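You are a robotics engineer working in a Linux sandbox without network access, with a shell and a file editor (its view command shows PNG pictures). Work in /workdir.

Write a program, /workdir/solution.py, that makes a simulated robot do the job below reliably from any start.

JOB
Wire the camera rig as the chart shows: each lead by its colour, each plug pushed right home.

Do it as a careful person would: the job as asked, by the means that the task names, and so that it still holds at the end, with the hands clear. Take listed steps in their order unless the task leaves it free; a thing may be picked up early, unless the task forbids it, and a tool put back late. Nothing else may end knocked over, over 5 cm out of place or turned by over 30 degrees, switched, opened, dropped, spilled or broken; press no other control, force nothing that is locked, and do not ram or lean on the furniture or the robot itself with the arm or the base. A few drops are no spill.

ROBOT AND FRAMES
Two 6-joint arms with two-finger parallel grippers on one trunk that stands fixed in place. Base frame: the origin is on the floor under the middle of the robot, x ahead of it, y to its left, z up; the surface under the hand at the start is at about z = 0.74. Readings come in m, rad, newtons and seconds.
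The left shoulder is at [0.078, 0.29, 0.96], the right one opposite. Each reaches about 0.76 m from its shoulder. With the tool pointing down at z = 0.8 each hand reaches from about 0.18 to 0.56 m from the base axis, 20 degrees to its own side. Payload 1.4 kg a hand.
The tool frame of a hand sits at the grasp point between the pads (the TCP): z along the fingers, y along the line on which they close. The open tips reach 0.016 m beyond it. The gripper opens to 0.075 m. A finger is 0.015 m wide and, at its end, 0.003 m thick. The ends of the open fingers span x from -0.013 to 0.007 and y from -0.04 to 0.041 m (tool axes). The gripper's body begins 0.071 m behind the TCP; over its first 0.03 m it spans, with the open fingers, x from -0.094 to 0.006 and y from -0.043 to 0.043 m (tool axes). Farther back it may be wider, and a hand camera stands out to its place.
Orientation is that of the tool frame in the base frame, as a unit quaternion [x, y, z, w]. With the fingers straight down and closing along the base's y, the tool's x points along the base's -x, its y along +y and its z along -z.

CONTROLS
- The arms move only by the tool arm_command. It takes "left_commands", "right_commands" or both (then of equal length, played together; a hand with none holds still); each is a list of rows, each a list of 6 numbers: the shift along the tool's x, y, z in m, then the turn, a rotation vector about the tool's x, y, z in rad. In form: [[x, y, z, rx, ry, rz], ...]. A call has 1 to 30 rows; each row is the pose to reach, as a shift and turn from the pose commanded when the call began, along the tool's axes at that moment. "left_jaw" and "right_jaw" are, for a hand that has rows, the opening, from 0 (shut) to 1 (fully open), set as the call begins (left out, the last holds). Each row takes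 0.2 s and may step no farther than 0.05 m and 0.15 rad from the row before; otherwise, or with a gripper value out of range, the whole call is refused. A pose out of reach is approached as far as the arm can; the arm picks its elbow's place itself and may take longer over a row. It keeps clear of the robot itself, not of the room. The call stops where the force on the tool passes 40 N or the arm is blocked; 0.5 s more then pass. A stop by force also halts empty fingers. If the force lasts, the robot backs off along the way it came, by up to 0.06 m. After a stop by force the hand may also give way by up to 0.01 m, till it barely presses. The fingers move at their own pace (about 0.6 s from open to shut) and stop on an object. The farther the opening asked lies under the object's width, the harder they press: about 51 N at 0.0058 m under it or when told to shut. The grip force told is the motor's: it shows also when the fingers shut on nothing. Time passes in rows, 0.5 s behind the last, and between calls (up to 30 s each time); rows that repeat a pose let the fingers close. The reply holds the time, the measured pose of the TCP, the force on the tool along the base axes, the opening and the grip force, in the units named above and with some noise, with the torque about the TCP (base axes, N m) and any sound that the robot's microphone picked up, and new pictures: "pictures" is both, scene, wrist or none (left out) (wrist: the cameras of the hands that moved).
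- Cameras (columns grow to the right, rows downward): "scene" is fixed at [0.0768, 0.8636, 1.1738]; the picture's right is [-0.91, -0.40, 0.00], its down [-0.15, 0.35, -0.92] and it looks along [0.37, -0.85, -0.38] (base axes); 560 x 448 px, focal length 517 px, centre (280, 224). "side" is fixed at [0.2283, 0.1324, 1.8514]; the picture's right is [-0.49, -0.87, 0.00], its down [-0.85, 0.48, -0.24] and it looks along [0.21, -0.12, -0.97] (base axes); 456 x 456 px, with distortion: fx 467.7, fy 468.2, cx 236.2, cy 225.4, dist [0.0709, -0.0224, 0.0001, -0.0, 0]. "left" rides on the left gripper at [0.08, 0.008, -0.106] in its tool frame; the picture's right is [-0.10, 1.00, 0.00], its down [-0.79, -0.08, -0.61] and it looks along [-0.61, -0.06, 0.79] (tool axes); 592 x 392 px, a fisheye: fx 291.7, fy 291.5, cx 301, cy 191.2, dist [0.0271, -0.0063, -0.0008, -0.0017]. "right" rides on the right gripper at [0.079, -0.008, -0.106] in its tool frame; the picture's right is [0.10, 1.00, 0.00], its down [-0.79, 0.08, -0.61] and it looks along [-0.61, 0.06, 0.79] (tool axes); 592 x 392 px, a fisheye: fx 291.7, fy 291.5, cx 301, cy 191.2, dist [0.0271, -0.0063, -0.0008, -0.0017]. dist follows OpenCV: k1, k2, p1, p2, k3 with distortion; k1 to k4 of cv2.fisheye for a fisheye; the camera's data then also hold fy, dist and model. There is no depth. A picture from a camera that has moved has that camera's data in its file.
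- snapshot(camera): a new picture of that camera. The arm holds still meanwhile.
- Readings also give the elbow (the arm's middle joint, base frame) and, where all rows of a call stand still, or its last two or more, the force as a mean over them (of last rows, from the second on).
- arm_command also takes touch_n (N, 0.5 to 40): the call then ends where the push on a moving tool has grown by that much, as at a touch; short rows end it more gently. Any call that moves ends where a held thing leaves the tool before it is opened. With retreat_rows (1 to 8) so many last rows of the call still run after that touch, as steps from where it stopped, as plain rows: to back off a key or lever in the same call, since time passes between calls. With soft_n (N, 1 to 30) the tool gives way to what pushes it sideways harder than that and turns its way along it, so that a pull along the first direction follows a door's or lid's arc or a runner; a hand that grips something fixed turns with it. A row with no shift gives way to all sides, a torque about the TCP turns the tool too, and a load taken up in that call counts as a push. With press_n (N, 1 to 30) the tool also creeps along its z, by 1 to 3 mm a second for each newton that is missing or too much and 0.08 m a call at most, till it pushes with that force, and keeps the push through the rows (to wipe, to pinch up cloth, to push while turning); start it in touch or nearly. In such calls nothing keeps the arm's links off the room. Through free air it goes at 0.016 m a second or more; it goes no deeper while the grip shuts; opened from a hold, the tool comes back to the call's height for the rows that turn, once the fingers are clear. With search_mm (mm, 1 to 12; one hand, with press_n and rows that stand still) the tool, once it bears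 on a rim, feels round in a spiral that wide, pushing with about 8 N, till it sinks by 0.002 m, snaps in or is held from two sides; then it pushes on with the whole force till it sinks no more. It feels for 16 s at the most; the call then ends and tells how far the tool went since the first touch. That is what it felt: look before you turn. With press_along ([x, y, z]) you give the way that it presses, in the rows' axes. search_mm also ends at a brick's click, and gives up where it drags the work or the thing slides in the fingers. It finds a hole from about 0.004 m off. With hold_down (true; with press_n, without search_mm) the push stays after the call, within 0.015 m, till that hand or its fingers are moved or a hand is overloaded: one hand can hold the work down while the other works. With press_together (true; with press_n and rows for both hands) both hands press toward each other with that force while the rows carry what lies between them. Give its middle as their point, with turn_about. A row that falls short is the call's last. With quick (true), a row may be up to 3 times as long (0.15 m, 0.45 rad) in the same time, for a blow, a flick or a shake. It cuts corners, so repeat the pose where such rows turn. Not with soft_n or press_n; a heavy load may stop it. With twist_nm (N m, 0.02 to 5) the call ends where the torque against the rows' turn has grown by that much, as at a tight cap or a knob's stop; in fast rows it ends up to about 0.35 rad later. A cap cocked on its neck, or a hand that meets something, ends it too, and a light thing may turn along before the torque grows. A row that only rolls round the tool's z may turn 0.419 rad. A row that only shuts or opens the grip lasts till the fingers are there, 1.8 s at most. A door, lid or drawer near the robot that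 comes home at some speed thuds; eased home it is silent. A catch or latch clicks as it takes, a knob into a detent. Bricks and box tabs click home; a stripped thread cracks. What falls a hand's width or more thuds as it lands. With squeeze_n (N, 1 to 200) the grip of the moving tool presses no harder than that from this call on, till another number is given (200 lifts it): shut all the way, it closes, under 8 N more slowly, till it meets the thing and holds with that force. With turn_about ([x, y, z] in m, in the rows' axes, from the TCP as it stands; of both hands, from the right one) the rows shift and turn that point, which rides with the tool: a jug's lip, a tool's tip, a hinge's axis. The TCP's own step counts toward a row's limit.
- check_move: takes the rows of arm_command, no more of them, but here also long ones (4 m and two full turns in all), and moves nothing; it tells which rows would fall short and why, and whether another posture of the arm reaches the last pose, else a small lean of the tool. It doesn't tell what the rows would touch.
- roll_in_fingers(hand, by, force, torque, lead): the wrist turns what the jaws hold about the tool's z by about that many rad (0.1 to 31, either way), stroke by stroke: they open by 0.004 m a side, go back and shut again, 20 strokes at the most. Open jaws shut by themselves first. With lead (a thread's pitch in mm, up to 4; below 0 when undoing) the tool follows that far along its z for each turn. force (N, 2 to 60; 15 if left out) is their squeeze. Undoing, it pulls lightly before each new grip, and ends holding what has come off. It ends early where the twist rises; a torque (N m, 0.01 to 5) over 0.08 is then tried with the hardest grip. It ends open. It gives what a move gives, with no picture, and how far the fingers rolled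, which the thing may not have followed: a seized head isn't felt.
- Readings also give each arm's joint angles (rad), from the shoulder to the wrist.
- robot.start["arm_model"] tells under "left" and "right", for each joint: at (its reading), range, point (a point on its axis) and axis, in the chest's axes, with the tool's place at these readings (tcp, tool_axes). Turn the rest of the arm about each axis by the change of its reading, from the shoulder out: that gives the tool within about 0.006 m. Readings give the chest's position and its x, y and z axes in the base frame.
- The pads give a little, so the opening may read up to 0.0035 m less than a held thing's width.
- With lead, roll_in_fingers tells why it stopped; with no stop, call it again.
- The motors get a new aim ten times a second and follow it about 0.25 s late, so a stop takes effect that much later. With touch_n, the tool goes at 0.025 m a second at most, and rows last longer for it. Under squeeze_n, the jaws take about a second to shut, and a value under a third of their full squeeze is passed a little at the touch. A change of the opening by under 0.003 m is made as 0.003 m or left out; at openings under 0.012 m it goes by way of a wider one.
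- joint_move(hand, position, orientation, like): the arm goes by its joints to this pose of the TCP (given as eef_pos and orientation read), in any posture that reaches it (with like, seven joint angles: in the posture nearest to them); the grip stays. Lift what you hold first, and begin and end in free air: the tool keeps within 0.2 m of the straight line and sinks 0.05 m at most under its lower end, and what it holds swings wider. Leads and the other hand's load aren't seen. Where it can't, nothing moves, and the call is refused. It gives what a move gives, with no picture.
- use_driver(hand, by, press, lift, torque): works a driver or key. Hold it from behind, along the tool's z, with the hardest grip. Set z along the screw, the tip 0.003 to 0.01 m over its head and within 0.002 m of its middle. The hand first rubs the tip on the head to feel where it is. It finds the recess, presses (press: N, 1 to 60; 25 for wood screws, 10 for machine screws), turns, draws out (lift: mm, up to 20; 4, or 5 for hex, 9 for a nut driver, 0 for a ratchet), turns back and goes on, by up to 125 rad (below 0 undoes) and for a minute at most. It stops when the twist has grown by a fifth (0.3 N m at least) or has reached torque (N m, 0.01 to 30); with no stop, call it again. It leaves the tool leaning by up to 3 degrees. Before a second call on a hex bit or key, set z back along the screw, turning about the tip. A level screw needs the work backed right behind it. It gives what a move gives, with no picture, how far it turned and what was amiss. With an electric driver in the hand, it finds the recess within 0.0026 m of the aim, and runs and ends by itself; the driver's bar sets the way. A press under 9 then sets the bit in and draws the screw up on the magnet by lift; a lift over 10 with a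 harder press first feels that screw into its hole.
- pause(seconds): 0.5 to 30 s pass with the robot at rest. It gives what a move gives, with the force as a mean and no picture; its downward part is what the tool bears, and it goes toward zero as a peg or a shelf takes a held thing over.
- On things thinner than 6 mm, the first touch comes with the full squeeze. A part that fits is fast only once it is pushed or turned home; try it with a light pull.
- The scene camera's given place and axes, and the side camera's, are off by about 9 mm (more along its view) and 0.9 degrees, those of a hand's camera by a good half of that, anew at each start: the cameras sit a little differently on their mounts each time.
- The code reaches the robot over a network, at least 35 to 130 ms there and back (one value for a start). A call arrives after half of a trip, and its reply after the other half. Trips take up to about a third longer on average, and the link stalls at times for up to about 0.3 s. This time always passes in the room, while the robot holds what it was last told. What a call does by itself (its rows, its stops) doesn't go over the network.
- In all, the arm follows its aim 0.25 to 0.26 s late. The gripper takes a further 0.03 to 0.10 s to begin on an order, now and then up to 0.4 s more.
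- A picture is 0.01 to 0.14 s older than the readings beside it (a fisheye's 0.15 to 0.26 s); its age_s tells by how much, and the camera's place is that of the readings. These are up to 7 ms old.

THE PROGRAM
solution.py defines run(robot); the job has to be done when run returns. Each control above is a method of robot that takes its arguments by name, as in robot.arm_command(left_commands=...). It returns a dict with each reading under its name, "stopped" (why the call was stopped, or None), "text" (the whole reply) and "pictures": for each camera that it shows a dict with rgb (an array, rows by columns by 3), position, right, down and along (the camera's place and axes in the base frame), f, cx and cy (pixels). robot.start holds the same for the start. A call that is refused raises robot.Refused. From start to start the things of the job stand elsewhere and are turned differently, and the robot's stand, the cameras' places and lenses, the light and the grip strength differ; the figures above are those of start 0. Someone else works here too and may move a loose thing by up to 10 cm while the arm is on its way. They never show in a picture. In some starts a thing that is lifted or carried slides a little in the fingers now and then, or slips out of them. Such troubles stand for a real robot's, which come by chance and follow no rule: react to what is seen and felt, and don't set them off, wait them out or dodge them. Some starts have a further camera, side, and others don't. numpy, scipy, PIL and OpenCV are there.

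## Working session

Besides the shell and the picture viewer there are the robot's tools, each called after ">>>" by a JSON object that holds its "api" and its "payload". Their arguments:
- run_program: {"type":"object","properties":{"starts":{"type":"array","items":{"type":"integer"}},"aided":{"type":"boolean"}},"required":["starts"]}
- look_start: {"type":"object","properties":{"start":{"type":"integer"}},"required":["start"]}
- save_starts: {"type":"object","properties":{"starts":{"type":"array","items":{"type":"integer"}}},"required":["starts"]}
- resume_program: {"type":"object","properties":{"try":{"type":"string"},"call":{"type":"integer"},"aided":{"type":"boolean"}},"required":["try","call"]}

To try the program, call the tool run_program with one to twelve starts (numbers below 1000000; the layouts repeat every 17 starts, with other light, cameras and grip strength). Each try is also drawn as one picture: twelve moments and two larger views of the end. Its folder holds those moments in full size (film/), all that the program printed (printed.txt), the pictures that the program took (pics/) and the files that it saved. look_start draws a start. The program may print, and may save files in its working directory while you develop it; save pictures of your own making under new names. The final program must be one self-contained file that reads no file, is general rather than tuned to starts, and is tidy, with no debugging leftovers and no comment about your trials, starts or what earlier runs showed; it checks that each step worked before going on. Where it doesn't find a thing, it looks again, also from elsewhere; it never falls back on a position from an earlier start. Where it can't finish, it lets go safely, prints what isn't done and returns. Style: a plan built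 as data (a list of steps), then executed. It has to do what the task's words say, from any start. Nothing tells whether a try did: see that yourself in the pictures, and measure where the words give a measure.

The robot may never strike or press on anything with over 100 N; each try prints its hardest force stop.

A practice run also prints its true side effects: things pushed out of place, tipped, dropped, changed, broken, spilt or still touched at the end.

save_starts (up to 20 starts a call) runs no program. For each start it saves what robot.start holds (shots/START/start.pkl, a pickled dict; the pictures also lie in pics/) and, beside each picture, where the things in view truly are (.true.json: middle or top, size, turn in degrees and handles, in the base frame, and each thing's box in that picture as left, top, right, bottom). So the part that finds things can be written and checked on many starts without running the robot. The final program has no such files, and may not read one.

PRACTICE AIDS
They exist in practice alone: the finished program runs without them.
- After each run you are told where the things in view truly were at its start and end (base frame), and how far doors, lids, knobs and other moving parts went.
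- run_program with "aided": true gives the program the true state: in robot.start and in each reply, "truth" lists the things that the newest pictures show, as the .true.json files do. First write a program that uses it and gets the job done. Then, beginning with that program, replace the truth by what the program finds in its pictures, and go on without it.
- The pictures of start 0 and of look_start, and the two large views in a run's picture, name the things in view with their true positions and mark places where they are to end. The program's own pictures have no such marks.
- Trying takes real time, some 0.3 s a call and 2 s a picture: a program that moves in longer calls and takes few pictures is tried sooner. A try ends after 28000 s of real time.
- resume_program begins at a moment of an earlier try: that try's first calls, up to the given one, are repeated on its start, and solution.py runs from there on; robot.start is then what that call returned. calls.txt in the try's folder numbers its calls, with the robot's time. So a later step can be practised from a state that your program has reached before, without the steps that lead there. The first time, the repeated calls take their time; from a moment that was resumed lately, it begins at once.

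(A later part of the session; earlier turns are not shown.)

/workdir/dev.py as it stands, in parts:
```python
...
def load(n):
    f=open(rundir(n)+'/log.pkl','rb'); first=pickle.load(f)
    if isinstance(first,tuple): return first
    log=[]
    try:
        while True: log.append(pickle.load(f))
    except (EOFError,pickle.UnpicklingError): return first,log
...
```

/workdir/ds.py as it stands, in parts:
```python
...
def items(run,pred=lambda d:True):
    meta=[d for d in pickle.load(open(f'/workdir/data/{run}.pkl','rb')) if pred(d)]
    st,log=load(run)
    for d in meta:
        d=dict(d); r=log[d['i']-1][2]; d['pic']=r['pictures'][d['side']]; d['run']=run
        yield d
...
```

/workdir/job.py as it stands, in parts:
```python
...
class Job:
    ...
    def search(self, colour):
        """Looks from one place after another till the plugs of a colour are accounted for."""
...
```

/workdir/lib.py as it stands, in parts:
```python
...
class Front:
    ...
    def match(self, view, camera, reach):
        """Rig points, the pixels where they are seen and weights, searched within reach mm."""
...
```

```bash
cd /workdir; d=$(ls -d runs/02*_start0 | tail -1); cat $d/out.txt
```

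```text
0 aim [ 0.0 -8.0] raw x 0.1 miss [ 2.4 -3.3] [-4.4  1.6  0.2] 20 [ 0.5  1.5 -0.5  0.0  0.1  0.2] [ -9.2   8.1 -10.9 -36.4  12.2  -2.1]
1 aim [ 0.0 -8.0] raw x 0.0 miss [ 0.4 -2.8] [-2.8  0.8  0.4] 19 [-0.9 -0.5  0.1  0.0  0.0 -0.2] [ -8.9   8.9 -14.0 -30.9  12.4  -3.9]
2 aim [ 0.0 -8.0] raw x -0.0 miss [ 1.8 -3.1] [-3.3  0.7  0.1] 17 [ 0.5  0.1  0.6 -0.1 -0.1  0.1] [ -9.4   9.8 -15.8 -33.9  12.4  -1.4]
3 aim [ 0.0 -8.0] raw x -0.0 miss [ 1.4 -3.3] [-3.4  1.3  0.3] 24 [-0.5 -0.1 -0.7  0.0  0.1 -0.1] [ -9.5   9.2 -12.7 -34.6  10.3  -3.2]
4 aim [ 0.0 -8.0] raw x 0.0 miss [ 1.5 -3.2] [-3.3  0.9  0.0] 18 [ 0.1  0.2  0.1  0.0 -0.0 -0.0] [ -8.8   9.1 -14.8 -33.2  14.0  -0.7]
5 aim [ 0.5 -8.9] raw x -0.0 miss [ 1.6 -2.8] [-3.1  0.7 -0.0] 16 [ 0.6  0.4  0.3 -0.1 -0.1  0.1] [ -8.4  12.4 -18.4 -30.4  16.3  -0.3]
6 aim [-1.8 -9.9] raw x 0.1 miss [ 0.8 -4.0] [-1.1 -0.9  0.9] 27 [-1.5 -1.1 -0.7  0.1  0.1 -0.2] [ -7.7   6.4  -8.8 -35.9  15.5  -2.1]
7 aim [ 1.3 -6.3] raw x -0.3 miss [ 3.3 -2.7] [-3.2  1.0  0.6] 17 [ 1.2  1.3  0.9 -0.0 -0.1  0.3] [ -9.2   7.3  -8.1 -44.8  12.8  -1.4]
8 aim [ 0.4 -7.1] raw x 0.2 miss [ 0.4 -3.1] [-2.2 -0.1 -0.1] 27 [-1.6 -1.4 -0.6  0.0  0.1 -0.4] [ -8.5   8.3 -11.0 -34.8  12.9  -0.4]
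9 aim [ 0.2 -6.3] raw x -0.1 miss [ 3.3 -3.3] [-3.9  1.4 -0.5] 16 [ 1.3  0.7  0.6 -0.1 -0.2  0.2] [-11.0  10.8 -16.8 -36.7  10.0  -1.9]
10 aim [  1.3 -10.0] raw x 0.2 miss [ 1.6 -3.2] [-2.5  0.3  0.8] 24 [-0.0  0.5 -0.8  0.0  0.1  0.1] [ -9.1  10.2 -14.3 -32.0  11.9  -1.5]
11 aim [ 1.4 -9.9] raw x 0.0 miss [ 1.0 -2.0] [-3.1  0.6  0.3] 15 [ 0.1 -0.4  0.8 -0.0 -0.1 -0.1] [ -8.2   9.6 -11.7 -37.0  15.6  -1.5]
12 aim [ 0.9 -9.3] raw x 0.0 miss [ 1.6 -4.1] [-3.9  1.1 -0.1] 22 [-0.3 -0.2 -0.7 -0.0  0.1 -0.0] [ -9.1   6.4  -9.6 -36.2  13.1  -0.1]
13 aim [ 1.5 -7.8] raw x -0.1 miss [ 2.0 -2.3] [-4.5  1.6  0.3] 16 [ 0.2  0.3  0.7 -0.0 -0.0  0.1] [ -9.2  12.3 -17.9 -32.2  10.7  -0.5]
14 aim [-0.8 -8.3] raw x 0.1 miss [ 0.3 -4.2] [-1.0 -0.9  0.8] 27 [-1.3 -1.1 -0.6  0.0  0.1 -0.3] [ -9.5   6.8 -10.8 -33.0  14.8  -0.5]
15 aim [-1.9 -9.5] raw x -0.1 miss [ 3.2 -3.5] [-3.7  0.8  0.3] 17 [ 0.5  0.4 -0.1  0.0 -0.1  0.1] [-10.2   9.8 -16.5 -35.8  11.6  -1.0]
16 aim [ 0.7 -7.4] raw x -0.1 miss [ 1.9 -3.3] [-3.9  1.4  0.2] 16 [ 0.5  0.3  0.6 -0.0 -0.1  0.0] [-10.8   6.8 -10.8 -38.3  11.4  -0.5]
17 aim [ 0.5 -8.5] raw x 0.1 miss [ 1.6 -3.1] [-3.5  0.5  0.0] 23 [-0.4 -0.2 -0.5  0.0  0.1  0.0] [-10.4  10.5 -15.5 -31.2  11.7  -0.9]
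18 aim [ 2.0 -6.1] raw x -0.2 miss [ 2.1 -2.7] [-1.9 -0.1  0.4] 16 [ 1.1  0.8  0.6 -0.1 -0.1  0.2] [ -9.7  12.2 -17.3 -32.9  15.2   1.3]
19 aim [ 0.7 -7.4] raw x 0.2 miss [ 0.1 -2.4] [-2.6  0.3  0.4] 27 [-1.4 -1.0 -0.6  0.1  0.1 -0.4] [ -8.3   8.6  -8.2 -37.4  13.9  -3.1]
```

```bash
cd /workdir; python - <<'E'
import pickle,numpy as np
np.set_printoptions(suppress=True,linewidth=250,precision=1,floatmode='fixed')
J=pickle.load(open('/workdir/data/joints18.pkl','rb'))
for s,side,rng in ((2,'right',range(227,233)),):
    for c in J[s][side]:
        if c['i'] in rng: print(c['i'],len(c['rows']),c['jaw'],c['force'],'moved',(c['after']-c['before'])*1e3,'lag',(c['rows'][-1]-c['after'])*1e3,c['stopped'] and 'STOP')
E
n=$(grep -n 'seat NETWORK' runs/018_start5/printed.txt | head -1 | cut -d: -f1); sed -n "$((n-16)),$((n+1))p" runs/018_start5/printed.txt | sed 's/\[(\[0.52[35].*//' | cut -c1-220; grep 'seat NETWORK' runs/018_start5/printed.txt;  grep -h 'seat ' runs/018_start*/printed.txt | awk '{for(i=1;i<=NF;i++) if($i ~ /^\[/ && i>1){print; break}}' | grep -v ' 0\.[0-2][0-9]* 0\.' | sed 's/^\[[0-9]*\] seat //' | python -c "
import sys,re,collections,numpy as np
G=collections.defaultdict(list)
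for l in sys.stdin:
    m=re.match(r'(.*?) (\d+) \[(.*?)\] (\S+) (\S+)',l); G[m.group(1)].append(round(float(m.group(3).split()[0]),1))
for k,v in G.items(): print(k,sorted(v))
"
```

```text
227 9 None [-5.2  0.2 -0.7] moved [ -7.3  10.6 -29.6  34.9  -3.5 -14.4] lag [  2.1 -11.1 -30.5  11.8   2.5   6.8] None
228 3 None [-1.8 -0.4  1.5] moved [-0.5  1.6  1.4 -1.1  0.6 -1.6] lag [ 2.0 -8.9 -9.0 40.5 10.5  4.5] None
229 15 None [-4.5  0.6 12.5] moved [-284.0 -258.8  666.6 -479.4 -143.5 -247.7] lag [ -5.3 -34.0  26.4  95.6  23.6  -9.8] None
230 3 None [1.0 0.1 0.7] moved [ -1.7   7.1  -7.9 -17.7  -6.4   3.2] lag [  2.4 -16.6   6.0  65.5  19.7  -2.0] STOP
231 3 0.33333333333333337 [ 0.0 -0.1  0.5] moved [ 0.6 -0.6 -6.8 22.9  5.9 -0.1] lag [ 0.8 -6.2  1.7 19.6  6.2  2.5] None
232 3 None [-0.9  0.5 -0.6] moved [ -10.6 -234.9  -47.9  308.8    0.7  -11.9] lag [-4.3 -5.9 -8.3  3.9  2.3 -4.3] None
[563] pick 10 [ 0.2 -0.8 -0.5 -0.1  0.0 -0.3] plug [-56.0 377.8 -36.1  -0.0  -0.4  14.9] 0.85 off [-0.0 -2.7 -0.4 -0.4  0.7  0.1] [-0.9  0.4  4.1]
[563] pick 10 [ 0.2 -0.8 -0.5 -0.1  0.0 -0.3] plug [-54.9 378.4 -36.8   0.1  -0.3  15.6] 0.72 off [-1.3 -3.0  0.3 -0.5  0.6 -0.6] [-0.9  0.4  4.1]
[564] pick 8 [ 0.3 -0.2 -0.1 -0.1 -0.0 -0.1] plug [-54.3 375.0 -36.0  -0.1  -0.2  15.3] 0.58 off [-0.7 -0.2 -0.5 -0.4  0.3 -0.2] [-0.5  0.0  1.9]
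[564] width 0.016 60.3
[565] grip 9 [-0.6  1.5 -0.2 -0.0  0.1  0.3] change [ 0.2  0.2  0.4 -0.0 -1.9 -0.0] [0.76, 0.76] 0.016 plug [-19.1 387.4   0.5  -0.4  -2.0   0.4] [([0.505, 0.386, 0.782], -90.0, 90)]
[566] grip 11 [-0.4 -1.0 -0.4 -0.0  0.2 -0.2] change [-0.0 -0.1 -0.0  0.0 -1.1 -0.2] [0.62, 0.58] 0.016 plug [-12.6 384.4   0.7  -0.7  -0.5   0.2] [([0.512, 0.382, 0.783], -90.0, 88)]
[566] peck aim [0.0 0.0] raw [-1.6 -2.1  0.8] nose [-0.0 -2.2  0.0] [-3.9  0.4 -0.3]
[567] grip 8 [-0.0 -0.4 -0.0 -0.0  0.0 -0.0] change [-0.0 -0.5  0.0 -0.0  0.8 -0.4] [0.89, 0.56] 0.016 plug [-10.8 383.4   3.3  -0.6   1.1  -0.2] [([0.512, 0.382, 0.787], -90.0, 87)]
[567] peck aim [0.0 0.0] raw [ 0.2 -3.1  3.1] nose [-0.0 -3.1  3.2] [-3.4 -0.5 -0.3]
[568] grip 9 [-0.2  0.2 -0.2  0.0  0.1  0.1] change [ 0.1  0.2  0.1  0.0 -2.9 -0.0] [0.82, 0.82] 0.016 plug [ -8.7 385.9  -0.1  -0.2  -2.6   0.3] [([0.514, 0.384, 0.782], -89.0, 87)]
[568] peck aim [0.0 0.0] raw [ 2.3 -0.6  0.4] nose [-0.0 -0.5  1.5] [-1.7 -0.0 -1.0]
[569] push 10 12 [-1.2  0.1 -0.6  0.0  0.4  0.0] nose [ 2.4 -0.3  1.4] [-0.2 -3.1  0.3] [-10.3  -0.4  -4.3] [([0.516, 0.385, 0.782], -89.0, 88)] [] None
   [570] !! arm_command ['stopped in row 6 (left hand): the arm was blocked; the commanded pose is now the measured one']
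[570] push 28 8 [ 1.2 -0.1  0.8  0.0 -0.3 -0.0] nose [5.2 0.2 2.7] [ 0.0 -3.6  0.2] [ 1.5 -0.2 -6.1] [([0.52, 0.385, 0.782], -89.0, 87)] [] stopped in row 6 (left hand): the arm was blocked; the commanded pose is now the
   [571] !! arm_command ['heard: snap', 'stopped in row 5 (left hand): the arm was blocked; the commanded pose is now the measured one']
[571] push 32 6 [ 0.9  0.6 -0.1  0.2 -0.2  0.1] nose [5.4 1.3 3.2] [ 0.4 -3.9  0.4] [-1.0 -0.8 -4.7] [([0.519, 0.385, 0.783], -89.0, 87)] ['snap'] stopped in row 5 (left hand): the arm was blocked; the commanded pose is 
[575] seat NETWORK/LAN 13 [-4.7 -0.6 -0.3  0.0  0.4  0.4] 0.85 1.0 [-4.7 -5.1]
[575] note 13 [-0.2 -0.7  0.7 -0.1  0.0 -0.1] wh(-56,256,-32 s0.77 c0.09 v0.00 t6)
[575] seat NETWORK/LAN 13 [-4.7 -0.6 -0.3  0.0  0.4  0.4] 0.85 1.0 [-4.7 -5.1]
[671] seat NETWORK/LAN 15 [-6.6 -0.1  0.3 -0.4  0.5 -1.0] 0.99 1.0 [-3.0 -6.6]
[672] seat NETWORK/LAN 13 [-6.2  0.1 -0.1  0.3 -0.3 -1.2] 0.98 1.0 [ 0.8 -6.2]
[673] seat NETWORK/LAN 10 [-6.6  0.2  0.4  1.0 -0.5 -1.2] 0.81 1.0 [ 3.2 -6.6]
[691] seat NETWORK/LAN 16 [-2.6 -0.2  0.1 -0.4 -0.2  0.3] 0.99 1.0 [-2.6 -2.7]
TRIGGER/SYNC B [-0.6, 0.1, 0.3, 0.3, 0.3, 0.3, 0.3, 0.4, 0.4, 0.4, 0.5, 0.6, 0.6, 0.7, 0.9, 0.9, 1.1]
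CAMERA A/SYNC [-0.4, 0.0, 0.5, 0.6, 0.8, 0.8, 0.9, 0.9, 0.9, 0.9, 1.0, 1.0, 1.1, 1.1, 1.1, 1.1, 1.1, 1.5, 1.6]
TRIGGER/POWER [0.0, 0.4, 0.6, 0.7, 0.8, 0.8, 0.9, 1.0, 1.1, 1.2, 1.3, 1.3, 1.3, 1.4, 1.4, 1.5, 1.8]
SUPPLY/TRIGGER [0.2, 0.2, 0.4, 0.6, 0.7, 0.8, 0.8, 0.9, 0.9, 1.0, 1.1, 1.1, 1.2, 1.2, 1.3, 1.6, 1.7]
TRIGGER/SYNC A [0.2, 0.2, 0.3, 0.4, 0.5, 0.5, 0.5, 0.5, 0.5, 0.6, 0.7, 0.7, 0.7, 0.8, 0.9, 1.0, 1.2]
CAMERA B/SYNC [-0.9, 0.3, 0.4, 0.5, 0.5, 0.6, 0.8, 0.8, 0.8, 0.8, 0.8, 0.8, 0.9, 1.2]
SUPPLY/LAMP [-0.2, 0.1, 0.1, 0.2, 0.3, 0.3, 0.4, 0.4, 0.5, 0.5, 0.5, 0.5, 0.7, 0.7, 0.8, 0.8, 1.0]
LAMP/POWER [-0.5, 0.0, 0.2, 0.4, 0.5, 0.5, 0.5, 0.6, 0.6, 0.7, 0.7, 0.8, 0.9, 0.9, 0.9, 1.0]
CAMERA B/DATA [0.0, 0.1, 0.2, 0.2, 0.2, 0.2, 0.3, 0.3, 0.3, 0.9, 1.0, 1.1, 1.2, 1.2, 1.3, 1.5, 1.6]
RECORDER/CAM B [-1.2, -1.1, -0.6, -0.2, 0.1, 0.2, 0.2, 0.3, 0.3, 0.6, 0.9, 1.0, 1.1, 1.1, 1.2, 1.4, 1.5]
CAMERA A/DATA [-0.6, 0.2, 0.3, 0.4, 0.5, 0.6, 0.6, 0.6, 0.6, 0.7, 0.9, 1.0, 1.1, 1.1, 1.1, 1.4, 1.5]
RECORDER/CAM A [-2.4, -1.4, -1.4, -1.3, -1.1, -1.1, -0.9, -0.7, -0.6, -0.4, -0.2, 0.1, 0.2, 0.5, 1.1, 1.1, 1.3, 1.7, 1.8]
NETWORK/LAN [-6.6, -6.6, -6.2, -4.7, -2.6, -0.9, -0.4, -0.4, -0.2, 0.0, 0.0, 0.3, 0.4, 0.5, 0.8, 1.1, 1.1]
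RECORDER/LAN [-0.8, -0.6, 0.1, 0.2]
```

```bash
cd /workdir; cat > an3.py <<'E'
import re,sys,glob,collections,numpy as np
G=collections.defaultdict(list)
for d in sorted(glob.glob(f'runs/{sys.argv[1]}_*')):
    for l in open(d+'/printed.txt'):
        m=re.search(r'===== (\w+) (\w+.*?) \[',l)
        if m: col=m.group(1)
        m=re.search(r'push (\d+) .* nose \[ *(\S+)',l)
        if m and int(m.group(1))>12: G[col,m.group(1),'snap' in l].append(float(m.group(2)))
for k in sorted(G): print(k,sorted(G[k]))
E
python an3.py 018; n=$(grep -n 'press home' runs/018_start5/printed.txt | head -1 | cut -d: -f1); sed -n "$n,$((n+12))p" runs/018_start5/printed.txt | sed 's/\[(\[0.52[35].*//' | cut -c1-200; grep -c pop runs/018_start*/printed.txt
```

```text
('black', '28', False) [5.9]
('black', '28', True) [7.6, 7.8, 8.1, 8.2, 8.2, 8.2, 8.3, 8.4, 8.4, 8.4, 8.6, 8.7, 8.8, 9.0, 9.3, 9.3]
('black', '32', False) [6.0]
('black', '36', False) [5.3]
('green', '28', False) [-17.7]
('green', '28', True) [7.8, 8.0, 8.0, 8.0, 8.1, 8.1, 8.1, 8.1, 8.2, 8.2, 8.3, 8.3, 8.4, 8.5, 8.8, 8.9]
('orange', '28', False) [-14.9, -11.0, 3.2]
('orange', '28', True) [6.8, 7.1, 7.2, 7.6, 7.6, 7.8, 7.8, 8.0, 8.0, 8.1, 8.1, 8.2, 8.3, 8.3, 8.5]
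('orange', '32', True) [7.7]
('press', '28', False) [10.7]
('press', '32', False) [9.0]
('purple', '28', False) [6.5, 6.6]
('purple', '28', True) [10.1, 10.6, 10.7, 10.8, 10.9, 11.1, 11.3, 11.5, 11.5, 11.9, 12.1, 12.3, 12.4, 12.5, 13.6]
('purple', '32', False) [5.3, 6.7]
('purple', '36', False) [5.2, 6.7]
('red', '28', False) [-9.0, -4.4, 4.0, 5.3, 6.2]
('red', '28', True) [6.4, 7.4, 7.5, 7.6, 7.6, 7.8, 7.9, 8.0, 8.0, 8.1, 8.3, 8.4, 8.4, 8.5, 8.7]
('red', '32', False) [4.4]
('red', '32', True) [5.8, 7.9]
('red', '36', False) [4.7]
('white', '28', False) [-22.4, 2.9, 3.6, 4.7, 5.1, 5.2, 5.3, 5.4, 6.5]
('white', '28', True) [4.0, 9.5, 9.8, 10.0, 10.1, 10.3, 10.7, 10.8]
('white', '32', False) [4.1, 4.5, 5.0, 5.1, 5.2, 5.4, 6.8]
('white', '32', True) [5.4]
('white', '36', False) [4.5, 4.7, 4.8, 5.3, 5.4, 5.9, 7.9]
('yellow', '28', False) [-6.3, -4.8, 5.7, 7.3, 7.6, 8.9]
('yellow', '28', True) [9.9, 10.9, 11.0, 11.0, 11.1, 11.2, 11.4, 11.4, 11.4, 11.4, 11.4, 12.2, 12.2, 12.6, 12.7]
('yellow', '32', False) [3.4, 7.1, 8.7]
('yellow', '32', True) [11.1]
('yellow', '36', False) [-1.1, -0.7]
('yellow', '36', True) [10.9]
[673] ===== press home NETWORK/LAN [ -6.6 386.7   0.4   1.0  -0.5  -1.2]
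   [677] !! arm_command ['stopped in row 4 (left hand): the arm was blocked; the commanded pose is now the measured one']
[677] push 10 8 [ 0.2  0.1 -0.0  0.0 -0.0  0.0] nose [3.2 0.3 0.4] [-0.1  0.4  0.4] [ 1.0 -0.8  0.6] [([0.517, 0.384, 0.782], -89.0, 89)] [] stopped in row 4 (left hand): the arm was blocked; the comm
   [678] !! arm_command ['stopped in row 6 (left hand): the arm was blocked; the commanded pose is now the measured one']
[678] push 28 11 [-0.1  0.3 -0.6  0.0  0.1  0.0] nose [10.7  1.1  1.1] [ 0.4 -1.1 -0.0] [ 1.4 -0.8 -6.2] 
   [679] !! arm_command ['stopped in row 5 (left hand): the arm was blocked; the commanded pose is now the measured one']
[679] push 32 8 [ 0.9  0.4 -0.2  0.2 -0.2  0.1] nose [9.0 1.8 1.3] [ 0.6 -0.4  0.1] [ 0.8  0.2 -5.7] [([0.522, 0.385, 0.782], -90.0, 89)] [] stopped in row 5 (left hand): the arm was blocked; the comm
[683] seat RECORDER/CAM B 24 [-1.2  0.3 -0.2  0.4 -1.4 -2.0] 1.0 1.0 [-1.2 -1.3]
[683] seat CAMERA A/DATA 24 [ 0.7  0.1 -0.5  0.5 -0.3 -0.2] 1.0 1.0 [0.7 0.6]
[683] seat CAMERA A/SYNC 24 [ 0.9 -0.1 -0.5 -0.2 -0.3 -0.7] 0.97 1.0 [0.9 0.8]
[683] seat CAMERA B/DATA 24 [ 0.2  0.1 -0.2  0.2 -0.0 -1.1] 1.0 1.0 [0.2 0.1]
[685] seat CAMERA B/SYNC 22 [ 0.8  0.3 -0.4  0.0 -1.0  1.0] 1.0 1.0 [0.8 0.7]
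[685] seat TRIGGER/SYNC A 22 [ 0.8  0.1 -0.5  0.2 -0.7 -0.2] 1.0 1.0 [0.8 0.6]
runs/018_start0/printed.txt:0
runs/018_start1/printed.txt:0
runs/018_start2/printed.txt:0
runs/018_start3/printed.txt:0
runs/018_start4/printed.txt:0
runs/018_start5/printed.txt:0
runs/018_start6/printed.txt:0
runs/018_start7/printed.txt:0
runs/018_start8/printed.txt:0
```

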